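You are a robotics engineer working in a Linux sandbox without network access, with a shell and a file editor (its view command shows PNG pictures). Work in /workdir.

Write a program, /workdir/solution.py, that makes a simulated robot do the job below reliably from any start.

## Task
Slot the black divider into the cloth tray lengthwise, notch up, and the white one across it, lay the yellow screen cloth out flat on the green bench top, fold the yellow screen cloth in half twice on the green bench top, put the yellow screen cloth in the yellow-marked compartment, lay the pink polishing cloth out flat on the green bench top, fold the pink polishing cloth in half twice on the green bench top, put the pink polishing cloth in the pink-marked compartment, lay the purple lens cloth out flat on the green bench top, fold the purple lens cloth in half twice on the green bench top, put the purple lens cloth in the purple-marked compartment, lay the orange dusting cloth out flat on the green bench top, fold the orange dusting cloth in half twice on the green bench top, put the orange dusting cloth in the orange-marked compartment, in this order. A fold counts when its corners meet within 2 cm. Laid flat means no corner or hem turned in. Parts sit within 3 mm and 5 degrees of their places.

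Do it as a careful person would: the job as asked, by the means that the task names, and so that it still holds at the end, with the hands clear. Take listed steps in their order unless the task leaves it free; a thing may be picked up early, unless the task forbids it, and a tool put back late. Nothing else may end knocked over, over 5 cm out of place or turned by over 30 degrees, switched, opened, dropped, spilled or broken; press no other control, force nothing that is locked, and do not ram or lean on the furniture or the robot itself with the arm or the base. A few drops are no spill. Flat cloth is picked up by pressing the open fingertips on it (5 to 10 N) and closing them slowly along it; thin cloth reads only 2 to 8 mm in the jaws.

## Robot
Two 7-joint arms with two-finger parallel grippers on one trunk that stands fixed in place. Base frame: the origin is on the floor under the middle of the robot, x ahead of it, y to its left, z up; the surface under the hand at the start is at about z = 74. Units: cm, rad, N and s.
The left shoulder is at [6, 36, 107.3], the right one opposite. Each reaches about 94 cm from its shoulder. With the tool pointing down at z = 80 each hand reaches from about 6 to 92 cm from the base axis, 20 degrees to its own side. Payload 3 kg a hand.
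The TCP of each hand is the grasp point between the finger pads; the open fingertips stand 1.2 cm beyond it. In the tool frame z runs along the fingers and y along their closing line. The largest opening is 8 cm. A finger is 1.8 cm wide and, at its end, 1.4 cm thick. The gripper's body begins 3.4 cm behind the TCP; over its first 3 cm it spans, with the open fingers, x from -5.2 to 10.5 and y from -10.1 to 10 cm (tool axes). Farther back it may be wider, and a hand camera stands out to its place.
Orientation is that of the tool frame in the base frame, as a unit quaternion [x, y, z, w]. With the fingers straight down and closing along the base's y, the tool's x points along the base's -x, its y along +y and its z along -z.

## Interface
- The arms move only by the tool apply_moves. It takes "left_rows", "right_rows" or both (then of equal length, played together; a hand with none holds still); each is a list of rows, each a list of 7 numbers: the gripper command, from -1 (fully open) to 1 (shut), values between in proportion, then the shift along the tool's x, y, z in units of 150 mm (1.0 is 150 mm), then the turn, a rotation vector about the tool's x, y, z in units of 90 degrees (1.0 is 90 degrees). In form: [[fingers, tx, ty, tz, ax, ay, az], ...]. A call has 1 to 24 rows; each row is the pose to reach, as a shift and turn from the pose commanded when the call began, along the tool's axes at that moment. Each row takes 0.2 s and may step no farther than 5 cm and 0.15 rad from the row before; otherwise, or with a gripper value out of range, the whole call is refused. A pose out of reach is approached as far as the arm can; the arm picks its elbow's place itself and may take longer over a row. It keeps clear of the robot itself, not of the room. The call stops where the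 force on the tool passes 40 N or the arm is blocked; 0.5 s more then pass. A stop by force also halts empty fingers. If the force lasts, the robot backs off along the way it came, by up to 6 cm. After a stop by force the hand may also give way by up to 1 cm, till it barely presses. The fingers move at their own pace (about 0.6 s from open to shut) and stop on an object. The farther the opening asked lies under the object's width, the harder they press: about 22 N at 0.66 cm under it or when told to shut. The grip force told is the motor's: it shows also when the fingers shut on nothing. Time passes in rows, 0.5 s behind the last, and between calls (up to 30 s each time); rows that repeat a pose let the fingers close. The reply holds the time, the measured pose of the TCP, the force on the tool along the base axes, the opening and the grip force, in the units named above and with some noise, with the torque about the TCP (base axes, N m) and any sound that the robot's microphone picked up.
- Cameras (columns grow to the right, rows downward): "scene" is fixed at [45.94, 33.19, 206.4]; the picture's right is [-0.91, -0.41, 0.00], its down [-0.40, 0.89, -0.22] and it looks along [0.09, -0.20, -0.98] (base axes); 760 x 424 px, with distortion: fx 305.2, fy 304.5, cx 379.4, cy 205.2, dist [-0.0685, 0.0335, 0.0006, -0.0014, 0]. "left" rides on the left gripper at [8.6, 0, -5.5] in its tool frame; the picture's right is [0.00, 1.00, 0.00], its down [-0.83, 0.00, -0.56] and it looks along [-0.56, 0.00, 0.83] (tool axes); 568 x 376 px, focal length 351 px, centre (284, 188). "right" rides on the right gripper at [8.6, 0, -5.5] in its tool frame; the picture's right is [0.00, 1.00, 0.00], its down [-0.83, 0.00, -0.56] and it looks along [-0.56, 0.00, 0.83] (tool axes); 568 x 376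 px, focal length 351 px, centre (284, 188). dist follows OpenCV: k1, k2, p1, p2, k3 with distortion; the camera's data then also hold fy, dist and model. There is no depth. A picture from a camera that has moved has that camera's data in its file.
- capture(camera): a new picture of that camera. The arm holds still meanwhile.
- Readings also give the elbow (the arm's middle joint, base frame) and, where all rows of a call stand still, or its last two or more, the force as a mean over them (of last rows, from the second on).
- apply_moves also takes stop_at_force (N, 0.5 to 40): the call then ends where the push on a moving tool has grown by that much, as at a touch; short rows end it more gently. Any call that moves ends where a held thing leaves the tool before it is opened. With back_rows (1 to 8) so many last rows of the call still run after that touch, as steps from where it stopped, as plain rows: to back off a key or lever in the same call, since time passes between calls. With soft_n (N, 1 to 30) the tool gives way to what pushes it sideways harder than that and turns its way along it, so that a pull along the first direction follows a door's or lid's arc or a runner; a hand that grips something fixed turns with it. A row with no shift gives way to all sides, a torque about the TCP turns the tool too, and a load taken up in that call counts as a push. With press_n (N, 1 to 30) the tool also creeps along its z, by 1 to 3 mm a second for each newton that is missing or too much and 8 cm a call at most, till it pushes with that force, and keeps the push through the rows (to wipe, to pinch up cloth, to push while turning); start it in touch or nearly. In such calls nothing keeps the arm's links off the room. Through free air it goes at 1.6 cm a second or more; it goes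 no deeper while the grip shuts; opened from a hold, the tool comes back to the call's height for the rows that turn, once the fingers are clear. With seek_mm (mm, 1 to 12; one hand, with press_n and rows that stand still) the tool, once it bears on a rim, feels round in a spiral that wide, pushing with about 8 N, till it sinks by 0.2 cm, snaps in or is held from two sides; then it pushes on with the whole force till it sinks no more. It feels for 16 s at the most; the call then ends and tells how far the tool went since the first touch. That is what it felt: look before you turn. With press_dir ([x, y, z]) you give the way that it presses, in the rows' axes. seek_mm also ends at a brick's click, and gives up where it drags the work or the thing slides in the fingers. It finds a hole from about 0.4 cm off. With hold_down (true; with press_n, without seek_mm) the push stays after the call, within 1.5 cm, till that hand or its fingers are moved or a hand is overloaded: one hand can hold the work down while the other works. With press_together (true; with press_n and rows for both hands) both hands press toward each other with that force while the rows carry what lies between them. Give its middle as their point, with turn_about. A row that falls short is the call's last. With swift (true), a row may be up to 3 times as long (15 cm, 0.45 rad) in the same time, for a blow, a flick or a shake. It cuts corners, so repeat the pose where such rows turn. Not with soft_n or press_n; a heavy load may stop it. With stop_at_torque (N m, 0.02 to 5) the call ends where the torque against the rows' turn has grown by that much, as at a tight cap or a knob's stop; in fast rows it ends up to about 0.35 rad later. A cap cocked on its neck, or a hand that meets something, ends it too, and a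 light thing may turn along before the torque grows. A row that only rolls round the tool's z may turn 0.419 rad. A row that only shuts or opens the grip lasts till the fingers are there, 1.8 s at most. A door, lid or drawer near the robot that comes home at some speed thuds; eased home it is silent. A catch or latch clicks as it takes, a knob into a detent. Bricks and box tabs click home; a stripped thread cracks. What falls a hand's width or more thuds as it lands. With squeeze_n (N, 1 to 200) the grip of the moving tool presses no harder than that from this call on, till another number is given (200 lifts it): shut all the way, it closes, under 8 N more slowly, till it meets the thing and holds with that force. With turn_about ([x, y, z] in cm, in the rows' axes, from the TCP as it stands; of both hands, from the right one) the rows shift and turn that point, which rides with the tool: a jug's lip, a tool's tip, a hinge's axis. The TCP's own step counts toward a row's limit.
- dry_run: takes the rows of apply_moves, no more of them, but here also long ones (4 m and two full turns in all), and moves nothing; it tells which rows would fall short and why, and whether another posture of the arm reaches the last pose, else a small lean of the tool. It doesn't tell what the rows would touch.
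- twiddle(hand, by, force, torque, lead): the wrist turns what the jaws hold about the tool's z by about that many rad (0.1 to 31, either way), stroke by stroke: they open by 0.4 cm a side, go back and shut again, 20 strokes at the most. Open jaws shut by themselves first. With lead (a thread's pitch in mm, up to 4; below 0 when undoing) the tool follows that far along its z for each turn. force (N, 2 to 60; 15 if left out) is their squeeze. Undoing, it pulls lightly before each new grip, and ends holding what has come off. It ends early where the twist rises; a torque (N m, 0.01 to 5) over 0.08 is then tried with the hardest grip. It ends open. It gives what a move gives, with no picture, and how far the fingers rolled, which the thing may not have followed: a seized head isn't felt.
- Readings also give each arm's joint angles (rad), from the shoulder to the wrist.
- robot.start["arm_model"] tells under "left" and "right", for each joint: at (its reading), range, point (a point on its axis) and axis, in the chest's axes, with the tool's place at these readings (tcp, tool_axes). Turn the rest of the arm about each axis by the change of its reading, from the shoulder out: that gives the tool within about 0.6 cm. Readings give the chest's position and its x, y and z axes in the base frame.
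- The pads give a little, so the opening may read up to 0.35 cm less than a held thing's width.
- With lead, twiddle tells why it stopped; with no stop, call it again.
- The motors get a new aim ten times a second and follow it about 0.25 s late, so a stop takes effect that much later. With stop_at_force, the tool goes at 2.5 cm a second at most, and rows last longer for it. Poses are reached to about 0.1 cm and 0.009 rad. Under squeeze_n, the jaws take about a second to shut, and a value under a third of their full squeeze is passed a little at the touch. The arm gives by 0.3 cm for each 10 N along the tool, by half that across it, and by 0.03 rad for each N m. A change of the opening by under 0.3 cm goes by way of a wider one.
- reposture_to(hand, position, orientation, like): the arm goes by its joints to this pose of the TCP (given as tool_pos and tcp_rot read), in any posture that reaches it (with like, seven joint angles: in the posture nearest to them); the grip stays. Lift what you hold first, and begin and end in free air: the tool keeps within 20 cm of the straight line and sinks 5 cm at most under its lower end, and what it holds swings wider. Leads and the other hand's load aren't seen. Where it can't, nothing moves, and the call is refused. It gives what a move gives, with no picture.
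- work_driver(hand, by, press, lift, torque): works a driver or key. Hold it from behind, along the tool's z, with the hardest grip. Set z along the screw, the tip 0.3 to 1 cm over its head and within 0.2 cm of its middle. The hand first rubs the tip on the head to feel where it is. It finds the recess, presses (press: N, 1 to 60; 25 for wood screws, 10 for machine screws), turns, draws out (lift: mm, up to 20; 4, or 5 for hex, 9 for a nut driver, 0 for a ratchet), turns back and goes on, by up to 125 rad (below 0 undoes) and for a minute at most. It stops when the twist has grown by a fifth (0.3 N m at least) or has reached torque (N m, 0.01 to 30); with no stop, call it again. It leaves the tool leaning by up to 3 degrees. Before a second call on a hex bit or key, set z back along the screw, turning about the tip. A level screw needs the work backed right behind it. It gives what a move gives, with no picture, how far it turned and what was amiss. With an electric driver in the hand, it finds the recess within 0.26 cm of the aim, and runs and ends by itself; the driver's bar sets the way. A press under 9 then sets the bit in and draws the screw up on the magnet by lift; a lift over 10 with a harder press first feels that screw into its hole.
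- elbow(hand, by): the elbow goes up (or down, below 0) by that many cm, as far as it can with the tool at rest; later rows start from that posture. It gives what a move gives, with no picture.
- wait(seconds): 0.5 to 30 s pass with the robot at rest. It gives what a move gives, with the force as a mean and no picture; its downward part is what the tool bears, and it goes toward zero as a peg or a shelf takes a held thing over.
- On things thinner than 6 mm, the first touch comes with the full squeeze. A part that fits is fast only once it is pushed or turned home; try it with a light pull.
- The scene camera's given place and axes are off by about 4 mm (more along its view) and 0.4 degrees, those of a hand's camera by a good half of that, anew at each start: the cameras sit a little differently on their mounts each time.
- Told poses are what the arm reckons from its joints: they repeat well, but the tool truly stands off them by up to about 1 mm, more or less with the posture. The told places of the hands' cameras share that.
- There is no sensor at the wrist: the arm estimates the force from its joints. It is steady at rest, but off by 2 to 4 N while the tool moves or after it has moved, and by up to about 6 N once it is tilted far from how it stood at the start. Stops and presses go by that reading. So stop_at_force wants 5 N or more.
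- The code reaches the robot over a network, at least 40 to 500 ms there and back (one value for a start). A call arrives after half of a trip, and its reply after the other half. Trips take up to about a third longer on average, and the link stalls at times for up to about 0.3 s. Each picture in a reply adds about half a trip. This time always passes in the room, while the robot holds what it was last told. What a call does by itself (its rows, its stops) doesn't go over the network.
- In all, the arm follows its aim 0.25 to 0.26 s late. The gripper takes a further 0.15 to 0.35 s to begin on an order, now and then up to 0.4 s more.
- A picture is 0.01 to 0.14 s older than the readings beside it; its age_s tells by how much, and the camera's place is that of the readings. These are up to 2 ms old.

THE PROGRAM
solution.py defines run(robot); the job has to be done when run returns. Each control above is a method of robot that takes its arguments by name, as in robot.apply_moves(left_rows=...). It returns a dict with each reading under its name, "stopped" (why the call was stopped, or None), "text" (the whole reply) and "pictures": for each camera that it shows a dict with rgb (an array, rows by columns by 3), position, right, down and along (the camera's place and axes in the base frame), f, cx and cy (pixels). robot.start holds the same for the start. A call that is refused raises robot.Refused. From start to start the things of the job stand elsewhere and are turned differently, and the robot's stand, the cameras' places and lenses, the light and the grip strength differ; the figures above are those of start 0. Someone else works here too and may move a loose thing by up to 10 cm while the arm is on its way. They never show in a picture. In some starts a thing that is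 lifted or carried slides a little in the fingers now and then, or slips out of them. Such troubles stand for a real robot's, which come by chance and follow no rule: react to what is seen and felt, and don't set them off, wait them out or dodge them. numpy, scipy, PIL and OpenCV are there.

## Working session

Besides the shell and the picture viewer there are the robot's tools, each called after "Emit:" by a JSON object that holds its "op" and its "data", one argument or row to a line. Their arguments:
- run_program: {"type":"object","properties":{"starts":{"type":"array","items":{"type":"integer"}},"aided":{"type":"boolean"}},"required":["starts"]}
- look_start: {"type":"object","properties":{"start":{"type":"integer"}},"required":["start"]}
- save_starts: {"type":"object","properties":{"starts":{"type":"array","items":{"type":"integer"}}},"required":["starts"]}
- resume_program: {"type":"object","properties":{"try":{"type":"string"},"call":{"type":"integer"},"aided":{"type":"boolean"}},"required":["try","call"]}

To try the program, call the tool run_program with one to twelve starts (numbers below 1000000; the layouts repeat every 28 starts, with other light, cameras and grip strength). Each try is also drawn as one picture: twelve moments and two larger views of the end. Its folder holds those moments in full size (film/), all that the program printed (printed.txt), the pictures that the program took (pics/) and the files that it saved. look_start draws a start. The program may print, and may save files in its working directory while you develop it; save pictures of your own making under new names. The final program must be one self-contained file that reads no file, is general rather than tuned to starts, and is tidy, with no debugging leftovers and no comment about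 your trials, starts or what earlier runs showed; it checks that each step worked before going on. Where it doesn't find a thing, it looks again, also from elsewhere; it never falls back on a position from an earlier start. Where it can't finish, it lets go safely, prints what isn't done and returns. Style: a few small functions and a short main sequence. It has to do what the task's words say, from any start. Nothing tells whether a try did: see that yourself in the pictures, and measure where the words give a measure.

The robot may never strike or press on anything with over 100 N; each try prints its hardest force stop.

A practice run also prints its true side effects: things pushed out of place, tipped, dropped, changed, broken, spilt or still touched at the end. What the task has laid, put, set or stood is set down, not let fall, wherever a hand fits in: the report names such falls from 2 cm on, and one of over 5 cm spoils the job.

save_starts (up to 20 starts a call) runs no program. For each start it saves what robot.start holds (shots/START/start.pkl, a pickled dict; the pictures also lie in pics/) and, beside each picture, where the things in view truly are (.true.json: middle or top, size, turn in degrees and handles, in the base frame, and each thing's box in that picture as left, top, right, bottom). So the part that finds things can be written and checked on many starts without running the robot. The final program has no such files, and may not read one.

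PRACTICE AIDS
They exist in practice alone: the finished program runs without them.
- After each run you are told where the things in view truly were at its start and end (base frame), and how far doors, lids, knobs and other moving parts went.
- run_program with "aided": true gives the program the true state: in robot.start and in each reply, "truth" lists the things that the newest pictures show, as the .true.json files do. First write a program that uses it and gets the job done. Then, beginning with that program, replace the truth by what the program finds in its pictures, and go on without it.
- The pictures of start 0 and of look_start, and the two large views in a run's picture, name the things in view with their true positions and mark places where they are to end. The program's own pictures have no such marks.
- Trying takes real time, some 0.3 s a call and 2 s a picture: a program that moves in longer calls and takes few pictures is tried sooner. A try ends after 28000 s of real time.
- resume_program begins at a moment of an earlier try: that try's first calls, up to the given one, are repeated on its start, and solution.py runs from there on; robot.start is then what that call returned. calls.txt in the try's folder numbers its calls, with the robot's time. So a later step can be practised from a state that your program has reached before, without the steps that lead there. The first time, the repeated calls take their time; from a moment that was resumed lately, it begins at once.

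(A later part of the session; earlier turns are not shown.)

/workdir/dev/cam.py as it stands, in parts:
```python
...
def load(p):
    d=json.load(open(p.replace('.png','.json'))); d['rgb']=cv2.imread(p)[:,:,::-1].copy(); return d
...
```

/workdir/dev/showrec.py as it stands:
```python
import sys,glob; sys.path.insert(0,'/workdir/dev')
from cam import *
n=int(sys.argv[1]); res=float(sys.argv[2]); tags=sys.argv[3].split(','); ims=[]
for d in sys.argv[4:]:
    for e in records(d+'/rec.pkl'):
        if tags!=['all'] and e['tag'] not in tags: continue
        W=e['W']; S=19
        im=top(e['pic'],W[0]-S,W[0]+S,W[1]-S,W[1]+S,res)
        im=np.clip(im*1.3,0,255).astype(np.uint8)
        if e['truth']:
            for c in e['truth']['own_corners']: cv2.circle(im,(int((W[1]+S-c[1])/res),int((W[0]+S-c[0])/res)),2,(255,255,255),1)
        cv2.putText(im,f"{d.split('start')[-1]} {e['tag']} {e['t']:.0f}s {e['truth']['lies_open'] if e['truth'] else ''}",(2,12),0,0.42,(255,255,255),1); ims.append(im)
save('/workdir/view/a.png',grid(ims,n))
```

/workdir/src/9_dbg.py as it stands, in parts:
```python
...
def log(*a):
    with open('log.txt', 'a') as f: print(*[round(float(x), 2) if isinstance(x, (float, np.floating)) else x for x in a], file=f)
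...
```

Emit:
{"op": "run_program", "data": {
  "starts": [32,38,49,57,61,68],
  "aided": true
}}

```text
start 32: the program ran to its end; ended at 485 s after 212 calls; force stops 0; side effects: none; picture: runs/030_start32/film.png
truly, at the start (base frame, cm): black divider middle [68.6, 5.7, 76.5], turned -80.0 degrees; white divider middle [73.8, 6.6, 76.5], turned -80.0 degrees; yellow screen cloth middle [35.2, 27.4, 75.7], its own corners [[38.9, 26.5, 74.1], [34.3, 35.1, 74.1], [31.3, 21.8, 74.6], [36.6, 16.1, 74.2]], 22% lying open; green bench top top [63.0, 2.5, 74.0], turned 90.0 degrees; yellow-marked compartment top [36.3, -22.8, 74.4], turned -90.0 degrees; pink polishing cloth middle [37.8, 51.6, 75.8], its own corners [[39.9, 44.9, 74.1], [32.3, 53.0, 74.1], [33.4, 63.5, 74.1], [42.4, 48.2, 74.2]], 38% lying open; pink-marked compartment top [53.7, -22.8, 74.4], turned -90.0 degrees; purple lens cloth middle [59.2, 52.7, 75.5], its own corners [[61.9, 57.5, 74.1], [56.0, 63.1, 74.1], [49.4, 58.6, 75.8], [58.7, 49.1, 74.1]], 38% lying open; purple-marked compartment top [36.3, -39.2, 74.4], turned -90.0 degrees; orange dusting cloth middle [64.5, 19.1, 77.4], its own corners [[62.5, 12.9, 74.9], [57.1, 19.4, 74.1], [61.9, 18.4, 78.7], [74.6, 16.9, 77.0]], 23% lying open; orange-marked compartment top [53.7, -39.2, 74.4], turned -90.0 degrees; divider stand middle [71.2, 6.1, 75.0], turned -80.0 degrees; cloth tray middle [45.0, -31.0, 76.0], turned -90.0 degrees
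truly, at the end (base frame, cm): black divider middle [45.0, -31.0, 76.1], turned -180.0 degrees; white divider middle [45.1, -31.1, 76.1], turned -90.0 degrees; yellow screen cloth middle [45.0, 7.4, 74.2], its own corners [[57.6, 0.2, 74.1], [57.3, 19.2, 74.1], [32.5, 19.4, 74.1], [32.5, 0.3, 74.1]], 88% lying open; green bench top top [63.0, 2.5, 74.0], turned 90.0 degrees; yellow-marked compartment top [36.3, -22.8, 74.4], turned -90.0 degrees; pink polishing cloth middle [37.8, 51.6, 75.8], its own corners [[39.9, 44.9, 74.1], [32.3, 53.0, 74.1], [33.4, 63.5, 74.1], [42.4, 48.2, 74.2]], 38% lying open; pink-marked compartment top [53.7, -22.8, 74.4], turned -90.0 degrees; purple lens cloth middle [59.2, 52.7, 75.5], its own corners [[61.9, 57.5, 74.1], [56.0, 63.1, 74.1], [49.4, 58.6, 75.8], [58.7, 49.1, 74.1]], 38% lying open; purple-marked compartment top [36.3, -39.2, 74.4], turned -90.0 degrees; orange dusting cloth middle [84.6, 33.3, 76.2], its own corners [[79.3, 27.0, 75.8], [78.6, 33.0, 74.1], [79.8, 38.1, 74.3], [86.0, 31.9, 74.1]], 25% lying open; orange-marked compartment top [53.7, -39.2, 74.4], turned -90.0 degrees; black lead middle [56.9, -71.7, 74.3]; black test plug middle [68.4, -67.7, 74.5], turned -90.0 degrees; black test plug middle [68.4, -75.7, 74.5], turned -90.0 degrees; cloth tray middle [45.0, -31.0, 76.0], turned -90.0 degrees; red lead middle [56.9, -87.7, 74.3]
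Stopped because the cloth does not lie flat. Not done: the yellow cloth

start 38: the program ran to its end; ended at 302 s after 135 calls; force stops 0; side effects: none; picture: runs/030_start38/film.png
truly, at the start (base frame, cm): black divider middle [67.7, 8.5, 76.5], turned -83.0 degrees; white divider middle [72.8, 9.2, 76.5], turned -83.0 degrees; yellow screen cloth middle [35.2, 32.4, 75.7], its own corners [[38.9, 31.5, 74.1], [34.3, 40.1, 74.1], [31.3, 26.8, 74.6], [36.6, 21.1, 74.2]], 22% lying open; green bench top top [63.0, 7.5, 74.0], turned 90.0 degrees; yellow-marked compartment top [36.3, -17.8, 74.4], turned -90.0 degrees; pink polishing cloth middle [37.8, 56.6, 75.8], its own corners [[39.9, 49.9, 74.1], [32.3, 58.0, 74.1], [33.5, 68.5, 74.1], [43.0, 52.8, 74.1]], 38% lying open; pink-marked compartment top [53.7, -17.8, 74.4], turned -90.0 degrees; purple lens cloth middle [58.4, 54.9, 75.7], its own corners [[60.9, 58.4, 74.1], [54.4, 65.1, 74.1], [45.5, 55.2, 75.2], [59.2, 46.2, 74.1]], 41% lying open; purple-marked compartment top [36.3, -34.2, 74.4], turned -90.0 degrees; orange dusting cloth middle [67.4, 31.3, 76.4], its own corners [[68.2, 23.8, 75.1], [60.9, 30.4, 74.1], [58.3, 36.5, 74.8], [76.1, 33.9, 74.1]], 32% lying open; orange-marked compartment top [53.7, -34.2, 74.4], turned -90.0 degrees; divider stand middle [70.2, 8.8, 75.0], turned -83.0 degrees; cloth tray middle [45.0, -26.0, 76.0], turned -90.0 degrees
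truly, at the end (base frame, cm): black divider middle [45.0, -26.0, 76.1], turned 0.0 degrees; white divider middle [45.0, -26.0, 76.1], turned -90.0 degrees; yellow screen cloth middle [47.4, 16.9, 74.3], its own corners [[35.1, 15.8, 74.1], [37.7, 4.0, 74.2], [61.9, 9.1, 74.1], [57.9, 25.2, 74.2]], 76% lying open; green bench top top [63.0, 7.5, 74.0], turned 90.0 degrees; yellow-marked compartment top [36.3, -17.8, 74.4], turned -90.0 degrees; pink polishing cloth middle [37.8, 56.6, 75.8], its own corners [[39.9, 49.9, 74.1], [32.3, 58.0, 74.1], [33.5, 68.5, 74.1], [43.0, 52.8, 74.1]], 38% lying open; pink-marked compartment top [53.7, -17.8, 74.4], turned -90.0 degrees; purple lens cloth middle [58.4, 54.9, 75.7], its own corners [[60.9, 58.4, 74.1], [54.4, 65.1, 74.1], [45.5, 55.2, 75.2], [59.2, 46.2, 74.1]], 41% lying open; purple-marked compartment top [36.3, -34.2, 74.4], turned -90.0 degrees; orange dusting cloth middle [82.7, 36.9, 76.0], its own corners [[86.3, 34.6, 74.1], [81.1, 38.4, 75.0], [75.2, 33.2, 76.9], [81.1, 43.1, 74.1]], 24% lying open; orange-marked compartment top [53.7, -34.2, 74.4], turned -90.0 degrees; divider stand middle [70.2, 8.8, 75.0], turned -83.0 degrees
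Stopped because stopped in row 2 (left hand): the arm was blocked; the commanded pose is now the measured one. Not done: the yellow cloth

start 49: the program ran to its end; ended at 112 s after 61 calls; force stops 1, the hardest at 40 N; side effects: cl short is still touched; picture: runs/030_start49/film.png
truly, at the start (base frame, cm): black divider middle [67.5, -21.2, 76.5], turned -92.0 degrees; white divider middle [72.7, -21.3, 76.5], turned -92.0 degrees; yellow screen cloth middle [35.2, 17.4, 75.7], its own corners [[38.9, 16.5, 74.1], [34.3, 25.1, 74.1], [31.3, 11.8, 74.6], [36.6, 6.1, 74.2]], 22% lying open; green bench top top [63.0, -7.5, 74.0], turned 90.0 degrees; yellow-marked compartment top [36.3, -32.8, 74.4], turned -90.0 degrees; pink polishing cloth middle [37.8, 41.6, 75.8], its own corners [[39.9, 34.9, 74.1], [32.4, 43.0, 74.1], [33.5, 53.5, 74.1], [42.5, 38.2, 74.2]], 38% lying open; pink-marked compartment top [53.7, -32.8, 74.4], turned -90.0 degrees; purple lens cloth middle [63.7, 37.3, 76.0], its own corners [[64.4, 38.8, 74.1], [58.5, 43.7, 74.1], [51.8, 38.6, 74.1], [64.2, 27.9, 74.1]], 34% lying open; purple-marked compartment top [36.3, -49.2, 74.4], turned -90.0 degrees; orange dusting cloth middle [61.6, 10.1, 75.9], its own corners [[57.0, 5.0, 74.7], [52.6, 10.5, 74.1], [58.8, 12.4, 75.7], [74.0, 10.6, 74.1]], 36% lying open; orange-marked compartment top [53.7, -49.2, 74.4], turned -90.0 degrees; cloth tray middle [45.0, -41.0, 76.0], turned -90.0 degrees; divider stand middle [70.1, -21.3, 75.0], turned -92.0 degrees
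truly, at the end (base frame, cm): black divider middle [45.0, -41.0, 76.1], turned -180.0 degrees; white divider middle [44.9, -41.4, 79.6], turned -90.0 degrees; yellow screen cloth middle [35.2, 17.4, 75.7], its own corners [[38.9, 16.5, 74.1], [34.3, 25.1, 74.1], [31.3, 11.8, 74.6], [36.6, 6.1, 74.2]], 22% lying open; green bench top top [63.0, -7.5, 74.0], turned 90.0 degrees; yellow-marked compartment top [36.3, -32.8, 74.4], turned -90.0 degrees; pink polishing cloth middle [37.8, 41.6, 75.8], its own corners [[39.9, 34.9, 74.1], [32.4, 43.0, 74.1], [33.5, 53.5, 74.1], [42.5, 38.2, 74.2]], 38% lying open; pink-marked compartment top [53.7, -32.8, 74.4], turned -90.0 degrees; purple lens cloth middle [63.7, 37.3, 76.0], its own corners [[64.4, 38.8, 74.1], [58.5, 43.7, 74.1], [51.8, 38.6, 74.1], [64.2, 27.9, 74.1]], 34% lying open; purple-marked compartment top [36.3, -49.2, 74.4], turned -90.0 degrees; orange dusting cloth middle [82.2, 25.5, 76.1], its own corners [[76.1, 23.2, 74.5], [74.5, 28.5, 74.1], [76.1, 27.7, 74.1], [88.0, 22.0, 74.1]], 26% lying open; orange-marked compartment top [53.7, -49.2, 74.4], turned -90.0 degrees; cloth tray middle [45.0, -41.0, 76.0], turned -90.0 degrees; divider stand middle [69.9, -21.3, 75.0], turned -92.0 degrees; black lead middle [56.9, -81.7, 74.3]; black test plug middle [68.4, -77.7, 74.5], turned -90.0 degrees
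Stopped because stopped in row 7 (left hand): the force on the tool passed its limit at 40 N (the readings are from after the stop); the commanded pose is now the measured one. Not done: the white divider, the yellow cloth

start 57: the program ran to its end; ended at 391 s after 165 calls; force stops 0; side effects: none; picture: runs/030_start57/film.png
truly, at the start (base frame, cm): black divider middle [68.5, -10.6, 76.5], turned -100.0 degrees; white divider middle [73.6, -11.5, 76.5], turned -100.0 degrees; yellow screen cloth middle [35.2, 27.4, 75.7], its own corners [[38.9, 26.5, 74.1], [34.3, 35.1, 74.1], [31.3, 21.8, 74.6], [36.6, 16.1, 74.2]], 22% lying open; green bench top top [63.0, 2.5, 74.0], turned 90.0 degrees; yellow-marked compartment top [36.3, -22.8, 74.4], turned -90.0 degrees; pink polishing cloth middle [37.8, 51.6, 75.8], its own corners [[39.9, 44.9, 74.1], [32.3, 53.0, 74.1], [33.4, 63.5, 74.1], [42.4, 48.2, 74.2]], 38% lying open; pink-marked compartment top [53.7, -22.8, 74.4], turned -90.0 degrees; purple lens cloth middle [60.5, 53.3, 75.7], its own corners [[62.2, 56.0, 74.1], [56.0, 61.4, 74.3], [48.4, 55.0, 74.1], [61.6, 44.3, 74.1]], 38% lying open; purple-marked compartment top [36.3, -39.2, 74.4], turned -90.0 degrees; orange dusting cloth middle [62.9, 28.5, 75.9], its own corners [[59.0, 22.3, 74.1], [55.3, 27.8, 74.1], [54.7, 37.2, 74.4], [73.9, 32.8, 74.1]], 37% lying open; orange-marked compartment top [53.7, -39.2, 74.4], turned -90.0 degrees; cloth tray middle [45.0, -31.0, 76.0], turned -90.0 degrees; divider stand middle [71.0, -11.0, 75.0], turned -100.0 degrees; black test plug middle [68.4, -67.7, 74.5], turned -90.0 degrees
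truly, at the end (base frame, cm): black divider middle [45.0, -30.9, 76.1], turned -180.0 degrees; white divider middle [44.9, -30.9, 76.1], turned -90.0 degrees; yellow screen cloth middle [47.8, 8.3, 74.8], its own corners [[35.1, -4.9, 74.1], [45.0, 17.2, 74.3], [60.1, 17.9, 74.5], [46.3, 17.7, 74.1]], 40% lying open; green bench top top [63.0, 2.5, 74.0], turned 90.0 degrees; yellow-marked compartment top [36.3, -22.7, 74.4], turned -90.0 degrees; pink polishing cloth middle [37.8, 51.6, 75.8], its own corners [[39.9, 44.9, 74.1], [32.3, 53.0, 74.1], [33.4, 63.5, 74.1], [42.4, 48.2, 74.2]], 38% lying open; pink-marked compartment top [53.7, -22.7, 74.4], turned -90.0 degrees; purple lens cloth middle [60.5, 53.3, 75.7], its own corners [[62.2, 56.0, 74.1], [56.0, 61.4, 74.3], [48.4, 55.0, 74.1], [61.6, 44.3, 74.1]], 38% lying open; purple-marked compartment top [36.3, -39.1, 74.4], turned -90.0 degrees; orange dusting cloth middle [79.3, 32.9, 76.1], its own corners [[83.7, 31.8, 74.5], [75.2, 33.3, 74.1], [74.8, 37.7, 74.1], [88.8, 35.9, 74.1]], 26% lying open; orange-marked compartment top [53.7, -39.1, 74.4], turned -90.0 degrees; black lead middle [56.9, -71.7, 74.3]; black test plug middle [68.4, -67.7, 74.5], turned -90.0 degrees; black test plug middle [68.4, -75.7, 74.5], turned -90.0 degrees; cloth tray middle [45.0, -30.9, 76.0], turned -90.0 degrees; red lead middle [56.9, -87.7, 74.3]
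Stopped because the cloth does not lie flat. Not done: the yellow cloth

start 61: the program ran to its end; ended at 430 s after 161 calls; force stops 1, the hardest at 40 N; side effects: none; picture: runs/030_start61/film.png
truly, at the start (base frame, cm): black divider middle [69.4, -4.3, 76.5], turned -103.0 degrees; white divider middle [74.4, -5.5, 76.5], turned -103.0 degrees; yellow screen cloth middle [35.2, 27.4, 75.7], its own corners [[38.9, 26.5, 74.1], [34.3, 35.1, 74.1], [31.3, 21.8, 74.6], [36.6, 16.1, 74.2]], 22% lying open; green bench top top [63.0, 2.5, 74.0], turned 90.0 degrees; yellow-marked compartment top [36.3, -22.8, 74.4], turned -90.0 degrees; pink polishing cloth middle [37.8, 51.6, 75.8], its own corners [[39.9, 44.9, 74.1], [32.3, 53.0, 74.1], [33.4, 63.5, 74.1], [42.4, 48.2, 74.2]], 38% lying open; pink-marked compartment top [53.7, -22.8, 74.4], turned -90.0 degrees; purple lens cloth middle [52.4, 43.6, 75.6], its own corners [[55.1, 48.5, 74.1], [48.2, 53.1, 74.1], [39.7, 45.4, 75.0], [52.1, 38.1, 74.1]], 40% lying open; purple-marked compartment top [36.3, -39.2, 74.4], turned -90.0 degrees; orange dusting cloth middle [66.5, 27.7, 75.6], its own corners [[64.0, 20.5, 75.3], [59.5, 25.8, 74.1], [61.6, 40.3, 74.2], [78.2, 27.8, 74.1]], 41% lying open; orange-marked compartment top [53.7, -39.2, 74.4], turned -90.0 degrees; cloth tray middle [45.0, -31.0, 76.0], turned -90.0 degrees; divider stand middle [71.9, -4.9, 75.0], turned -103.0 degrees; black test plug middle [68.4, -67.7, 74.5], turned -90.0 degrees; black lead middle [56.9, -71.7, 74.3]
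truly, at the end (base frame, cm): black divider middle [45.0, -30.9, 76.1], turned -180.0 degrees; white divider middle [45.0, -30.9, 76.1], turned -90.0 degrees; yellow screen cloth middle [43.2, 13.7, 76.6], its own corners [[44.0, 21.5, 74.1], [43.3, 14.8, 74.1], [40.8, 11.2, 74.1], [45.9, 18.5, 74.5]], 24% lying open; green bench top top [63.0, 2.5, 74.0], turned 90.0 degrees; yellow-marked compartment top [36.3, -22.7, 74.4], turned -90.0 degrees; pink polishing cloth middle [37.8, 51.6, 75.8], its own corners [[39.9, 44.9, 74.1], [32.3, 53.0, 74.1], [33.4, 63.5, 74.1], [42.4, 48.2, 74.2]], 38% lying open; pink-marked compartment top [53.7, -22.7, 74.4], turned -90.0 degrees; purple lens cloth middle [52.4, 43.6, 75.6], its own corners [[55.1, 48.5, 74.1], [48.2, 53.1, 74.1], [39.7, 45.4, 75.0], [52.1, 38.1, 74.1]], 40% lying open; purple-marked compartment top [36.3, -39.1, 74.4], turned -90.0 degrees; orange dusting cloth middle [80.9, 32.7, 75.8], its own corners [[78.6, 29.8, 74.1], [74.6, 31.2, 74.1], [74.3, 34.1, 74.1], [86.3, 37.7, 74.1]], 20% lying open; orange-marked compartment top [53.7, -39.1, 74.4], turned -90.0 degrees; black lead middle [56.9, -71.7, 74.3]; black test plug middle [68.4, -67.7, 74.5], turned -90.0 degrees; red lead middle [56.9, -87.7, 74.3]; black test plug middle [68.4, -75.7, 74.5], turned -90.0 degrees; red test plug middle [68.4, -83.7, 74.5], turned -90.0 degrees
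Stopped because stopped in row 2 (left hand): the arm was blocked (forearm on something outside); the commanded pose is now the measured one. Not done: the yellow cloth

start 68: the program ran to its end; ended at 272 s after 113 calls; force stops 0; side effects: none; picture: runs/030_start68/film.png
truly, at the start (base frame, cm): black divider middle [68.8, -0.4, 76.5], turned -89.0 degrees; white divider middle [74.0, -0.3, 76.5], turned -89.0 degrees; yellow screen cloth middle [35.2, 27.4, 75.7], its own corners [[38.9, 26.5, 74.1], [34.3, 35.1, 74.1], [31.3, 21.8, 74.6], [36.6, 16.1, 74.2]], 22% lying open; green bench top top [63.0, 2.5, 74.0], turned 90.0 degrees; yellow-marked compartment top [36.3, -22.8, 74.4], turned -90.0 degrees; pink polishing cloth middle [37.8, 51.6, 75.8], its own corners [[39.9, 44.9, 74.1], [32.3, 53.0, 74.1], [33.4, 63.5, 74.1], [42.4, 48.2, 74.2]], 38% lying open; pink-marked compartment top [53.7, -22.8, 74.4], turned -90.0 degrees; purple lens cloth middle [63.2, 50.4, 75.3], its own corners [[65.5, 53.7, 74.1], [60.1, 61.3, 74.1], [49.9, 46.6, 74.1], [62.9, 42.6, 74.1]], 43% lying open; purple-marked compartment top [36.3, -39.2, 74.4], turned -90.0 degrees; orange dusting cloth middle [66.4, 24.8, 75.4], its own corners [[63.5, 17.2, 74.4], [58.8, 23.2, 74.1], [59.0, 36.1, 74.6], [78.7, 28.7, 74.2]], 43% lying open; orange-marked compartment top [53.7, -39.2, 74.4], turned -90.0 degrees; cloth tray middle [45.0, -31.0, 76.0], turned -90.0 degrees; divider stand middle [71.4, -0.4, 75.0], turned -89.0 degrees
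truly, at the end (base frame, cm): black divider middle [45.0, -31.0, 76.1], turned -180.0 degrees; white divider middle [45.0, -31.0, 76.1], turned -90.0 degrees; yellow screen cloth middle [40.7, -0.7, 75.1], its own corners [[27.6, 6.2, 74.1], [35.3, -2.4, 74.1], [55.4, 1.8, 74.2], [46.6, 2.4, 74.4]], 36% lying open; green bench top top [63.0, 2.5, 74.0], turned 90.0 degrees; yellow-marked compartment top [36.3, -22.8, 74.4], turned -90.0 degrees; pink polishing cloth middle [37.8, 51.6, 75.8], its own corners [[39.9, 44.9, 74.1], [32.3, 53.0, 74.1], [33.4, 63.5, 74.1], [42.4, 48.2, 74.2]], 38% lying open; pink-marked compartment top [53.7, -22.8, 74.4], turned -90.0 degrees; purple lens cloth middle [63.2, 50.4, 75.3], its own corners [[65.5, 53.7, 74.1], [60.1, 61.3, 74.1], [49.9, 46.6, 74.1], [62.9, 42.6, 74.1]], 43% lying open; purple-marked compartment top [36.3, -39.2, 74.4], turned -90.0 degrees; orange dusting cloth middle [79.3, 35.0, 76.2], its own corners [[76.8, 30.9, 74.1], [73.3, 32.9, 74.1], [74.8, 36.3, 74.1], [81.0, 33.5, 74.1]], 20% lying open; orange-marked compartment top [53.7, -39.2, 74.4], turned -90.0 degrees; divider stand middle [71.4, -0.4, 75.0], turned -90.0 degrees
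Stopped because stopped in row 2 (left hand): the arm was blocked; the commanded pose is now the measured one. Not done: the yellow cloth
```

```bash
cd /workdir; cat > dev/sum.sh <<'E'
#!/bin/bash
# one-line-per-event summary of a batch: dev/sum.sh 030 [regex]
cd /workdir; for d in runs/$1_*; do echo "== ${d#runs/}"; grep -E "${2:-MISHAP|DONE|survey|Error|Refused|!!|SOUND|elbow}" $d/log.txt | cut -c1-${3:-130}; done
E
bash dev/sum.sh 030
```

```text
== 030_start32
DONE black 85.3
   elbow 94.8 left [-0.866, 0.099, 1.374] [-0.866, 0.099, 1.374]
   elbow 109.1 left [-0.401, 0.52, 1.525] [-0.134, 0.157, 1.107]
DONE white 124.6
   elbow 224.6 right [-0.625, -0.679, 0.962] [0.075, -0.436, 0.206]
 survey yellow lay t 224.6 area 398 (0.66, 76.0) [10.6 14.9 24.  24.8 25.2 35.6]
 survey yellow lay t 258.3 area 548 (0.9, 74.9) [18.7 18.9 24.9 25.2 30.7 32. ]
MISHAP 275.6 ('yellow',) the cloth is not in the fingers
 survey yellow lay t 378.8 area 370 (0.62, 76.7) [11.8 13.1 23.1 24.9 25.1 32.7]
 survey yellow lay t 411.6 area 550 (0.87, 75.6) [19.2 19.2 24.7 25.3 31.5 31.5]
 survey yellow lay t 447.9 area 453 (0.74, 75.6) [12.6 12.7 25.  25.3 28.  28.2]
   elbow 481.9 left [-0.403, -0.016, 1.176] [-0.401, -0.009, 1.178]
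 survey yellow lay t 481.9 area 556 (0.88, 75.5) [19.  19.1 24.8 25.1 31.2 31.6]
MISHAP 481.9 ('yellow',) the cloth does not lie flat
== 030_start38
   elbow 16.0 left [0.113, 0.29, 0.965] [0.36, 0.222, 0.691]
   elbow 79.6 left [-0.386, 0.178, 1.356] [-0.386, 0.178, 1.356]
DONE black 95.2
   elbow 118.4 left [-0.38, 0.157, 1.34] [-0.38, 0.155, 1.34]
DONE white 133.8
   !! 200.6 {'left': 0.2119511230288005, 'right': 1.5637999489093546} 
   elbow 216.4 left [2.039, -0.318, -1.208] [1.95, -0.264, -1.143]
 survey yellow lay t 216.4 area 370 (0.62, 76.9) [12.5 13.  22.6 23.7 25.3 32.4]
   elbow 254.4 left [1.677, -0.166, -0.915] [1.677, -0.166, -0.915]
 survey yellow lay t 254.4 area 542 (0.88, 75.6) [18.9 19.2 24.3 25.  30.4 31.9]
MISHAP 295.5 ('yellow',) stopped in row 2 (left hand): the arm was blocked; the commanded pose is now the measured one
== 030_start49
   !! 13.5 {'left': 8.153472654660062, 'right': 1.4356183336806514} 
DONE black 88.2
MISHAP 109.8 ('white',) the white divider did not go home
== 030_start57
   elbow 18.6 left [0.164, 0.387, 0.979] [0.283, 0.333, 0.836]
DONE black 98.5
DONE white 133.3
   elbow 136.8 left [-0.96, 0.009, 1.005] [-0.958, 0.01, 1.004]
   !! 257.6 {'left': 32.47437223589991, 'right': 33.67414462614897} 
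   elbow 276.2 right [-0.606, -0.661, 0.941] [-0.195, -0.48, 0.503]
 survey yellow lay t 276.2 area 261 (0.45, 76.4) [ 2.7 20.8 21.3 21.3 24.  35.9]
MISHAP 276.2 ('yellow',) the cloth does not lie flat
   elbow 387.1 right [-0.763, -0.836, 1.094] [-0.159, -0.478, 0.463]
 survey yellow lay t 387.1 area 219 (0.4, 78.6) [ 1.4 13.8 15.1 24.2 25.2 33.8]
MISHAP 387.1 ('yellow',) the cloth does not lie flat
== 030_start61
   elbow 22.8 left [0.007, 0.473, 0.969] [0.398, 0.335, 0.456]
DONE black 104.0
DONE white 140.8
   elbow 258.4 right [-0.806, -0.901, 1.136] [-0.072, -0.459, 0.372]
 survey yellow lay t 258.4 area 388 (0.66, 77.0) [12.2 13.6 23.7 24.9 25.2 33.1]
   elbow 300.1 left [-0.902, -0.606, 1.454] [-0.819, -0.204, 1.524]
 survey yellow lay t 300.1 area 528 (0.87, 75.0) [18.3 19.1 24.6 24.7 30.  31.9]
MISHAP 325.3 ('yellow',) the cloth is not in the fingers
   elbow 335.1 left [-2.285, -0.014, 2.316] [-2.285, -0.012, 2.316]
MISHAP 405.2 ('yellow',) stopped in row 1 (left hand): the arm was blocked; the commanded pose is now the measured one
== 030_start68
   elbow 21.0 left [0.014, 0.464, 0.951] [0.562, 0.318, 0.26]
DONE black 100.2
DONE white 133.5
   elbow 227.6 left [2.506, -0.593, -1.454] [2.426, -0.124, -1.593]
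 survey yellow lay t 227.6 area 339 (0.56, 76.5) [12.1 13.3 22.  24.1 25.4 32.1]
   !! 247.7 {'left': 3.3519274404966133, 'right': 0.8057600854336245} 
   !! 248.7 {'left': 3.3756291156583784, 'right': 0.45987493166496013} 
   !! 249.6 {'left': 34.68146631681064, 'right': 35.22930603251256} 
MISHAP 266.2 ('yellow',) stopped in row 3 (left hand): the arm was blocked (forearm on something outside); the commanded pose is n
```

```bash
cd /workdir; python3 dev/showrec.py 6 0.19 all runs/030_start32 runs/030_start38 runs/030_start57 runs/030_start61; python3 -c "
import pickle;M=pickle.load(open('shots/0/start.pkl','rb'))['arm_model'];print(M['left']['range'])"; grep -E "^(2[0-9][0-9])" runs/030_start68/trace.txt | sed 's/F\[[^]]*\]//g; s/  */ /g; s/\.\([0-9]\)[0-9]/.\1/g' | cut -c1-190 | head -24
```

```text
[[-2.86234, 2.86234], [-1.72788, 1.72788], [-2.86234, 2.86234], [0.10472, 3.03687], [-2.86234, 2.86234], [-0.57596, 3.12414], [-3.64774, 2.07694]]
201.6 r [ 50.4 -1.4 99.8 103.2 85.0 -1.4 0.2] q[-0.2 0.3 0.6 2.2 1.5 1.2 -2.5] {} 
204.7 l [ 49.9 12.8 107.9 -90.0 14.8 -0.0 0.2] q[ 0.1 -0.2 0.2 2.3 0.3 0.9 -1.3] r [ 49.9 -12.8 108.1 90. 14.6 0. 0.2] q[-0.3 -0.2 0.6 2.3 0.4 1.0 -1.4] {} 
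210.8 l [ 59.7 29.5 102.2 -181.8 2.8 0.0 0.2] q[ 1.8 -0.5 -1.6 2.0 -0.6 1.1 -2.6] r [ 33.9 30.3 102.2 -1.8 2.8 0.0 0.2] q[-1.2 -0.8 2.0 1.3 0.7 1.3 0.8] {} 
212.6 l [ 59.7 29.5 102.1 -182.1 2.8 0.0 0.2] q[ 1.8 -0.5 -1.6 2.0 -0.6 1.1 -2.6] r [ 33.9 30.4 102.2 -1.7 2.8 0.1 0.2] q[-1.2 -0.9 2.0 1.3 0.7 1.3 0.8] {} 
217.0 l [ 58.8 5.4 76. -181.9 3.1 0.0 0.2] q[ 2.7 -1.1 -2.1 1.8 -1.1 0.9 -2.0] r [33.1 6.4 75.9 -2.0 3.3 -0.0 0.2] q[-1.2 -0.7 2.3 2.2 1.0 0.5 0.3] {} 
221.9 l [ 58.5 -3.1 81.1 -182.0 3.2 0.0 4.9] q[ 2.8 -1.3 -1.8 1.6 -1.3 1.2 -1.9] r [32.7 -2.3 81.1 -2.0 2.8 0.1 4.9] q[-1.0 -0.5 2.1 2.5 1.0 0.4 0.2] {} 
226.0 l [ 44.8 6.6 109.8 -89.8 -27.9 0.1 8. ] q[ 2.5 -0.5 -1.4 1.9 -0.7 1.8 -0.3] r [ 39.9 -27.0 96.0 45.0 -0.0 -0.1 7.9] q[-0.3 -0.5 0.6 2.8 0.4 0.8 -0.8] {} 
231.4 l [ 53.4 12.7 75.8 -162.7 2.8 -0.0 4.0] q[ 2.5 -1.0 -2.1 2.1 -1.2 0.8 -1.6] r [32.8 6.4 75.7 17.2 2.9 0.2 3.9] q[-1.2 -0.7 2.4 2.2 1.0 0.4 -0.0] {} 
234.0 l [ 53.4 12.7 75.4 -162.6 2.8 -0.0 4.0] q[ 2.5 -1.0 -2.1 2.1 -1.2 0.8 -1.6] {'stop_at_force': 5} stopped in row 9 (left hand): the force on the tool changed by as much as was asked; th
236.2 r [32.8 6.4 75.4 17.2 2.9 0.1 3.9] q[-1.2 -0.7 2.4 2.2 1.0 0.4 -0.0] {'stop_at_force': 5} stopped in row 8 (right hand): the force on the tool changed by as much as was asked; the comm
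242.2 l [ 53.4 12.7 75.4 -162.6 3.0 0.1 0.2] q[ 2.5 -1.0 -2.1 2.1 -1.2 0.8 -1.6] r [32.7 6.3 75.4 17.3 2.7 -0.0 0.2] q[-1.2 -0.7 2.4 2.2 1.0 0.4 -0.0] {} 
243.3 l [ 53.6 11.8 78.0 -162.9 3.1 0.1 0.2] q[ 2.5 -0.9 -2.0 2.1 -1.1 0.8 -1.6] r [33.0 5.3 78.0 16.7 3.3 0.0 0.2] q[-1.2 -0.6 2.3 2.3 1.0 0.5 0.0] {} 
245.6 l [ 56.5 2.1 103.2 -163.0 3.1 0.1 0.2] q[ 2.5 -0.8 -1.7 1.8 -0.7 1.3 -1.7] r [ 36.0 -4.0 103.2 17.3 2.7 0.0 0.2] q[-0.2 -0.5 1.0 2.4 0.5 1.0 0.0] {} 
247.7 l [ 56.2 -6.7 103.1 -175.0 2.5 -0.1 0.2] q[ 2.8 -1.0 -1.6 1.5 -1.0 1.5 -1.8 ] r [ 34.5 -9.2 103.2 2.1 3.2 -0.1 0.2] q[-0.2 -0.7 0.9 2.6 0.6 1.0 0.2] {} 
248.7 l [ 56.1 -6.6 103.1 -175.0 2.5 -0.1 0.2] q[ 2.8 -1.0 -1.6 1.5 -1.0 1.5 -1.8 ] r [ 34.3 -9.5 103.2 1.1 2.7 0.0 0.2] q[-0.2 -0.7 0.9 2.6 0.6 1.0 0.2] {} 
249.6 l [ 56.2 -6.7 102.9 -175.0 2.5 -0.1 0.2] q[ 2.8 -1.0 -1.6 1.5 -1.0 1.5 -1.8 ] r [ 34.3 -9.5 101.1 0.8 3.2 -0.2 0.2] q[-0.2 -0.7 0.9 2.6 0.6 1.0 0.2] {} 
255.1 l [ 55.7 10.6 81.2 -178.8 2.8 -0.0 0.8 ] q[ 2.4 -1.2 -1.8 2.0 -1.3 1.2 -1.9 ] r [34.1 10.1 81.0 0.3 2.8 -0.2 0.6] q[-1.1 -0.7 2.2 2.1 0.9 0.6 0.4] {} 
259.8 l [ 55.8 20.3 75.9 -180.0 3.3 0.3 5. ] q[ 2.2 -1.2 -1.9 2.1 -1.4 1.1 -2.0] r [34.2 20.4 76.0 -0.2 2.9 0.2 4.9] q[-1.3 -0.9 2.4 1.8 0.8 0.7 0.6] {} stopped in row 17 (left hand): the ar
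261.9 l [ 55.6 20.2 75.9 -180.3 3.3 0.4 5. ] q[ 2.2 -1.2 -1.9 2.1 -1.4 1.0 -2.0] r [34.2 20.9 76.0 -0.2 2.9 0.1 4.9] q[-1.3 -0.9 2.4 1.8 0.7 0.6 0.6] {} stopped in row 2 (left hand): the arm
263.1 l [ 55.6 21.0 75.9 -180.3 3.3 0.3 5. ] q[ 2.2 -1.2 -1.9 2.1 -1.4 1.0 -2.0] r [34.2 21.7 75.9 -0.2 2.9 0.1 4.9] q[-1.3 -0.9 2.4 1.7 0.7 0.6 0.6] {} stopped in row 3 (left hand): the arm
265.0 l [ 55.4 20.9 76.0 -180.8 3.4 0.6 5. ] q[ 2.2 -1.1 -2.0 2.1 -1.3 1.0 -2.0] r [34.1 22.0 76. -0.2 2.9 0.1 4.9] q[-1.3 -0.9 2.4 1.7 0.7 0.7 0.6] {} stopped in row 2 (left hand): the arm 
266.2 l [ 55.5 22.0 75.9 -180.2 3.0 0.2 5. ] q[ 2.2 -1.1 -2.0 2.1 -1.3 1.0 -2.0] r [34.1 22.7 75.9 -0.2 2.9 0.1 4.9] q[-1.4 -0.9 2.4 1.7 0.7 0.7 0.6] {} stopped in row 3 (left hand): the arm
268.2 l [ 55.5 21.9 76.0 -180.2 3.0 0.2 4. ] q[ 2.2 -1.1 -2.0 2.1 -1.3 1.0 -2.0] r [34.2 22.8 76.3 -0.2 3.0 0.3 3.9] q[-1.3 -0.9 2.4 1.7 0.7 0.7 0.6] {} stopped in row 5 (left hand): the arm
269.1 l [ 55.3 21.9 76.5 -180.2 3.0 0.2 4. ] q[ 2.2 -1.1 -2. 2.1 -1.3 1.0 -2.0] r [34.3 22.7 76.6 -0.2 3.0 0.4 3.9] q[-1.3 -0.9 2.4 1.7 0.7 0.7 0.6] {} stopped in row 2 (left hand): the arm 
```

View /workdir/view/a.png

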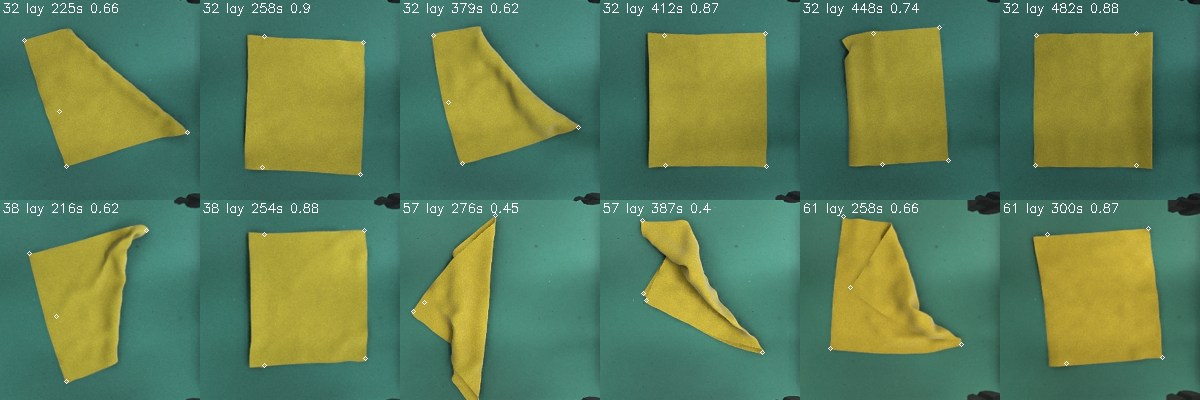

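```bash
cd /workdir; wc -l src/*; cat src/1_core.py
```

```text
  182 src/1_core.py
  147 src/2_vision.py
  185 src/3_tray.py
  466 src/4_cloth.py
   46 src/5_main.py
   57 src/9_dbg.py
 1083 total
"""Slot two dividers into a tray, then lay out, fold and stow four cloths.

Lengths are in cm and angles in degrees, in the robot's base frame.
"""
import re
from contextlib import suppress

import cv2
import numpy as np
from scipy.ndimage import distance_transform_edt, map_coordinates
from scipy.optimize import least_squares
from scipy.spatial.transform import Rotation

SIDE = {"left": 1, "right": -1}
OTHER = {"left": "right", "right": "left"}
SHOULDER = {"left": np.array([6.0, 36.0]), "right": np.array([6.0, -36.0])}
CAMERA_PLACE = np.array([8.6, 0.0, -5.5])
CAMERA_AXIS = np.array([-0.56, 0.0, 0.83])
BENCH_Z = 74.0
TOUCH_Z = BENCH_Z + 1.2
TRAY_FLOOR_Z = BENCH_Z + 0.4
TRAY_RIM_Z = BENCH_Z + 4.0
COLOURS = ("yellow", "pink", "purple", "orange")


class Mishap(Exception):
    """A step did not go as planned."""


# ---------------------------------------------------------------- geometry

def norm(v):
    return np.linalg.norm(v, axis=-1)


def unit(v):
    return v / np.maximum(norm(v), 1e-9)[..., None]


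def heading(v):
    return np.degrees(np.arctan2(v[1], v[0]))


def towards(angle):
    return np.array([np.cos(np.radians(angle)), np.sin(np.radians(angle))])


def wrap(angle, span=360):
    return (angle + span / 2) % span - span / 2


def turned(points, angle):
    """Points (2D or 3D) turned about the vertical."""
    size = np.shape(points)[-1]
    return points @ Rotation.from_euler("z", -angle, degrees=True).as_matrix()[:size, :size]


# ------------------------------------------------------------------ motion

def tool_axes(yaw, pitch=0.0, roll=0.0):
    """Fingers down, camera facing along yaw; pitch swings the fingers forward."""
    return Rotation.from_euler("ZYX", [yaw, -pitch, roll], degrees=True).as_matrix() * [-1, 1, -1]


def pose(xy=(None, None), z=None, yaw=None, pitch=None, roll=None, gap=None):
    """A waypoint of a hand; whatever is left out stays as it is."""
    return np.array([xy[0], xy[1], z, yaw, pitch, roll, gap], float)


def view_pose(target, distance, yaw, pitch):
    """The waypoint at which a hand's camera looks at a 3D point."""
    place = target - tool_axes(yaw, pitch) @ (CAMERA_PLACE + distance * CAMERA_AXIS)
    return pose(place, place[2], yaw, pitch, 0)


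def easy_yaw(hand, xy, yaw, span=360):
    """The yaw, give or take whole spans, nearest the middle of the wrist's range."""
    middle = heading(xy[:2] - SHOULDER[hand]) - 45 * SIDE[hand]
    return middle + wrap(yaw - middle, span)


class Rig:
    """The robot, moved by waypoints in the base frame."""

    def __init__(self, robot):
        self.robot = robot
        self.state = robot.start
        self.aim = {hand: self.measured(hand) for hand in SIDE}
        self.mount = {hand: np.zeros(6) for hand in SIDE}

    def place(self, hand):
        return np.array(self.state[hand + "_tool_pos"], float)

    def axes(self, hand):
        return Rotation.from_quat(self.state[hand + "_tcp_rot"]).as_matrix()

    def width(self, hand):
        return self.state[hand + "_width"]

    def holds(self, hand):
        return self.aim[hand][6] < 0.1 and self.width(hand) > 0.11

    def measured(self, hand):
        place = self.place(hand)
        yaw, dip, roll = Rotation.from_matrix(self.axes(hand) * [-1, 1, -1]).as_euler("ZYX", degrees=True)
        return pose(place, place[2], easy_yaw(hand, place, yaw), -dip, roll, self.width(hand))

    def look(self, hand):
        return remounted(self.robot.capture(camera=hand)["pictures"][hand], self.mount[hand])

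    def raise_elbows(self):
        """Bring back an elbow that has drifted to the side."""
        for hand in SIDE:
            if abs(self.state[hand + "_joint angles"][2]) > 0.9:
                q = self.state[hand + "_joint angles"]  #dbg
                with suppress(self.robot.Refused):
                    self.state = self.robot.elbow(hand=hand, by=25)
                log("   elbow", self.state["t"], hand, q[:3], self.state[hand + "_joint angles"][:3])  #dbg

    def move(self, ways, pace=4.7, hold=0, smooth=False, **options):
        """Take each hand through its waypoints, in step with the other.

        Returns whether a touch that was asked for ended the move. A knock is a Mishap;
        after a stop without force, the move goes on.
        """
        legs = max(len(way) for way in ways.values())
        paths = np.array([[self.aim[hand]] + way + [pose()] * (legs - len(way)) for hand, way in ways.items()])
        for leg in range(legs):
            paths[:, leg + 1] = np.where(np.isnan(paths[:, leg + 1]), paths[:, leg], paths[:, leg + 1])
        for _ in range(5):
            paths[:, 0, :6] = [self.measured(hand)[:6] for hand in ways]
            stopped, leg = self.follow(dict(zip(ways, paths)), row_moments(paths, pace, hold, smooth), options)
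            if not stopped:
                return False
            if "force" in stopped:
                break
            paths = paths[:, leg:]
        if "force" in stopped and "stop_at_force" in options:
            return True
        raise Mishap(stopped)

    def follow(self, paths, moments, options):
        """Play the rows of some paths; returns why and on which leg they were stopped, if so."""
        for first in range(0, len(moments), 24):
            part = moments[first:first + 24]
            tracks = {hand: np.array([np.interp(part, range(len(path)), column) for column in path.T]).T
                      for hand, path in paths.items()}
            rows = {hand + "_rows": [self.row(hand, point) for point in track] for hand, track in tracks.items()}
            self.state = self.robot.apply_moves(**rows, **options)
            trace(self, tracks, options)  #dbg
            stopped = self.state["stopped"]
            found = re.search(r"row (\d+)", stopped or "")
            last = min(int(found[1]), len(part)) - 1 if found else -1
            self.aim.update({hand: track[last] for hand, track in tracks.items()})
            if stopped:
                self.stay(*paths)
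                return stopped, int(np.ceil(part[last])) - 1
        return None, None

    def stay(self, *hands):
        for hand in hands:
            self.aim[hand][:6] = self.measured(hand)[:6]

    def row(self, hand, point):
        axes = self.axes(hand)
        shift = (point[:3] - self.place(hand)) @ axes / 15
        turn = Rotation.from_matrix(axes.T @ tool_axes(*point[3:6])).as_rotvec(degrees=True) / 90
        return [float(value) for value in (np.clip(1 - point[6] / 4, -1, 1), *shift, *turn)]


def row_moments(paths, pace, hold, smooth):
    """Where along the paths' legs the rows fall, so that no row steps too far."""
    step = np.abs(np.diff(paths, axis=1))
    turn = np.hypot(step[..., 3] + step[..., 5], step[..., 4])
    rows = np.maximum(np.maximum(norm(step[..., :3]) / pace, turn / 8).max(axis=0), 1)
    marks = np.append(0, np.cumsum(rows if smooth else np.ceil(rows)))
    share = np.linspace(0, 1, int(np.ceil(marks[-1] * (1.5 if smooth else 1))) + 1)[1:]
    if smooth:
        share = share ** 2 * (3 - 2 * share)
    return np.interp(np.append(share, [1] * hold) * marks[-1], marks, range(len(marks)))
```

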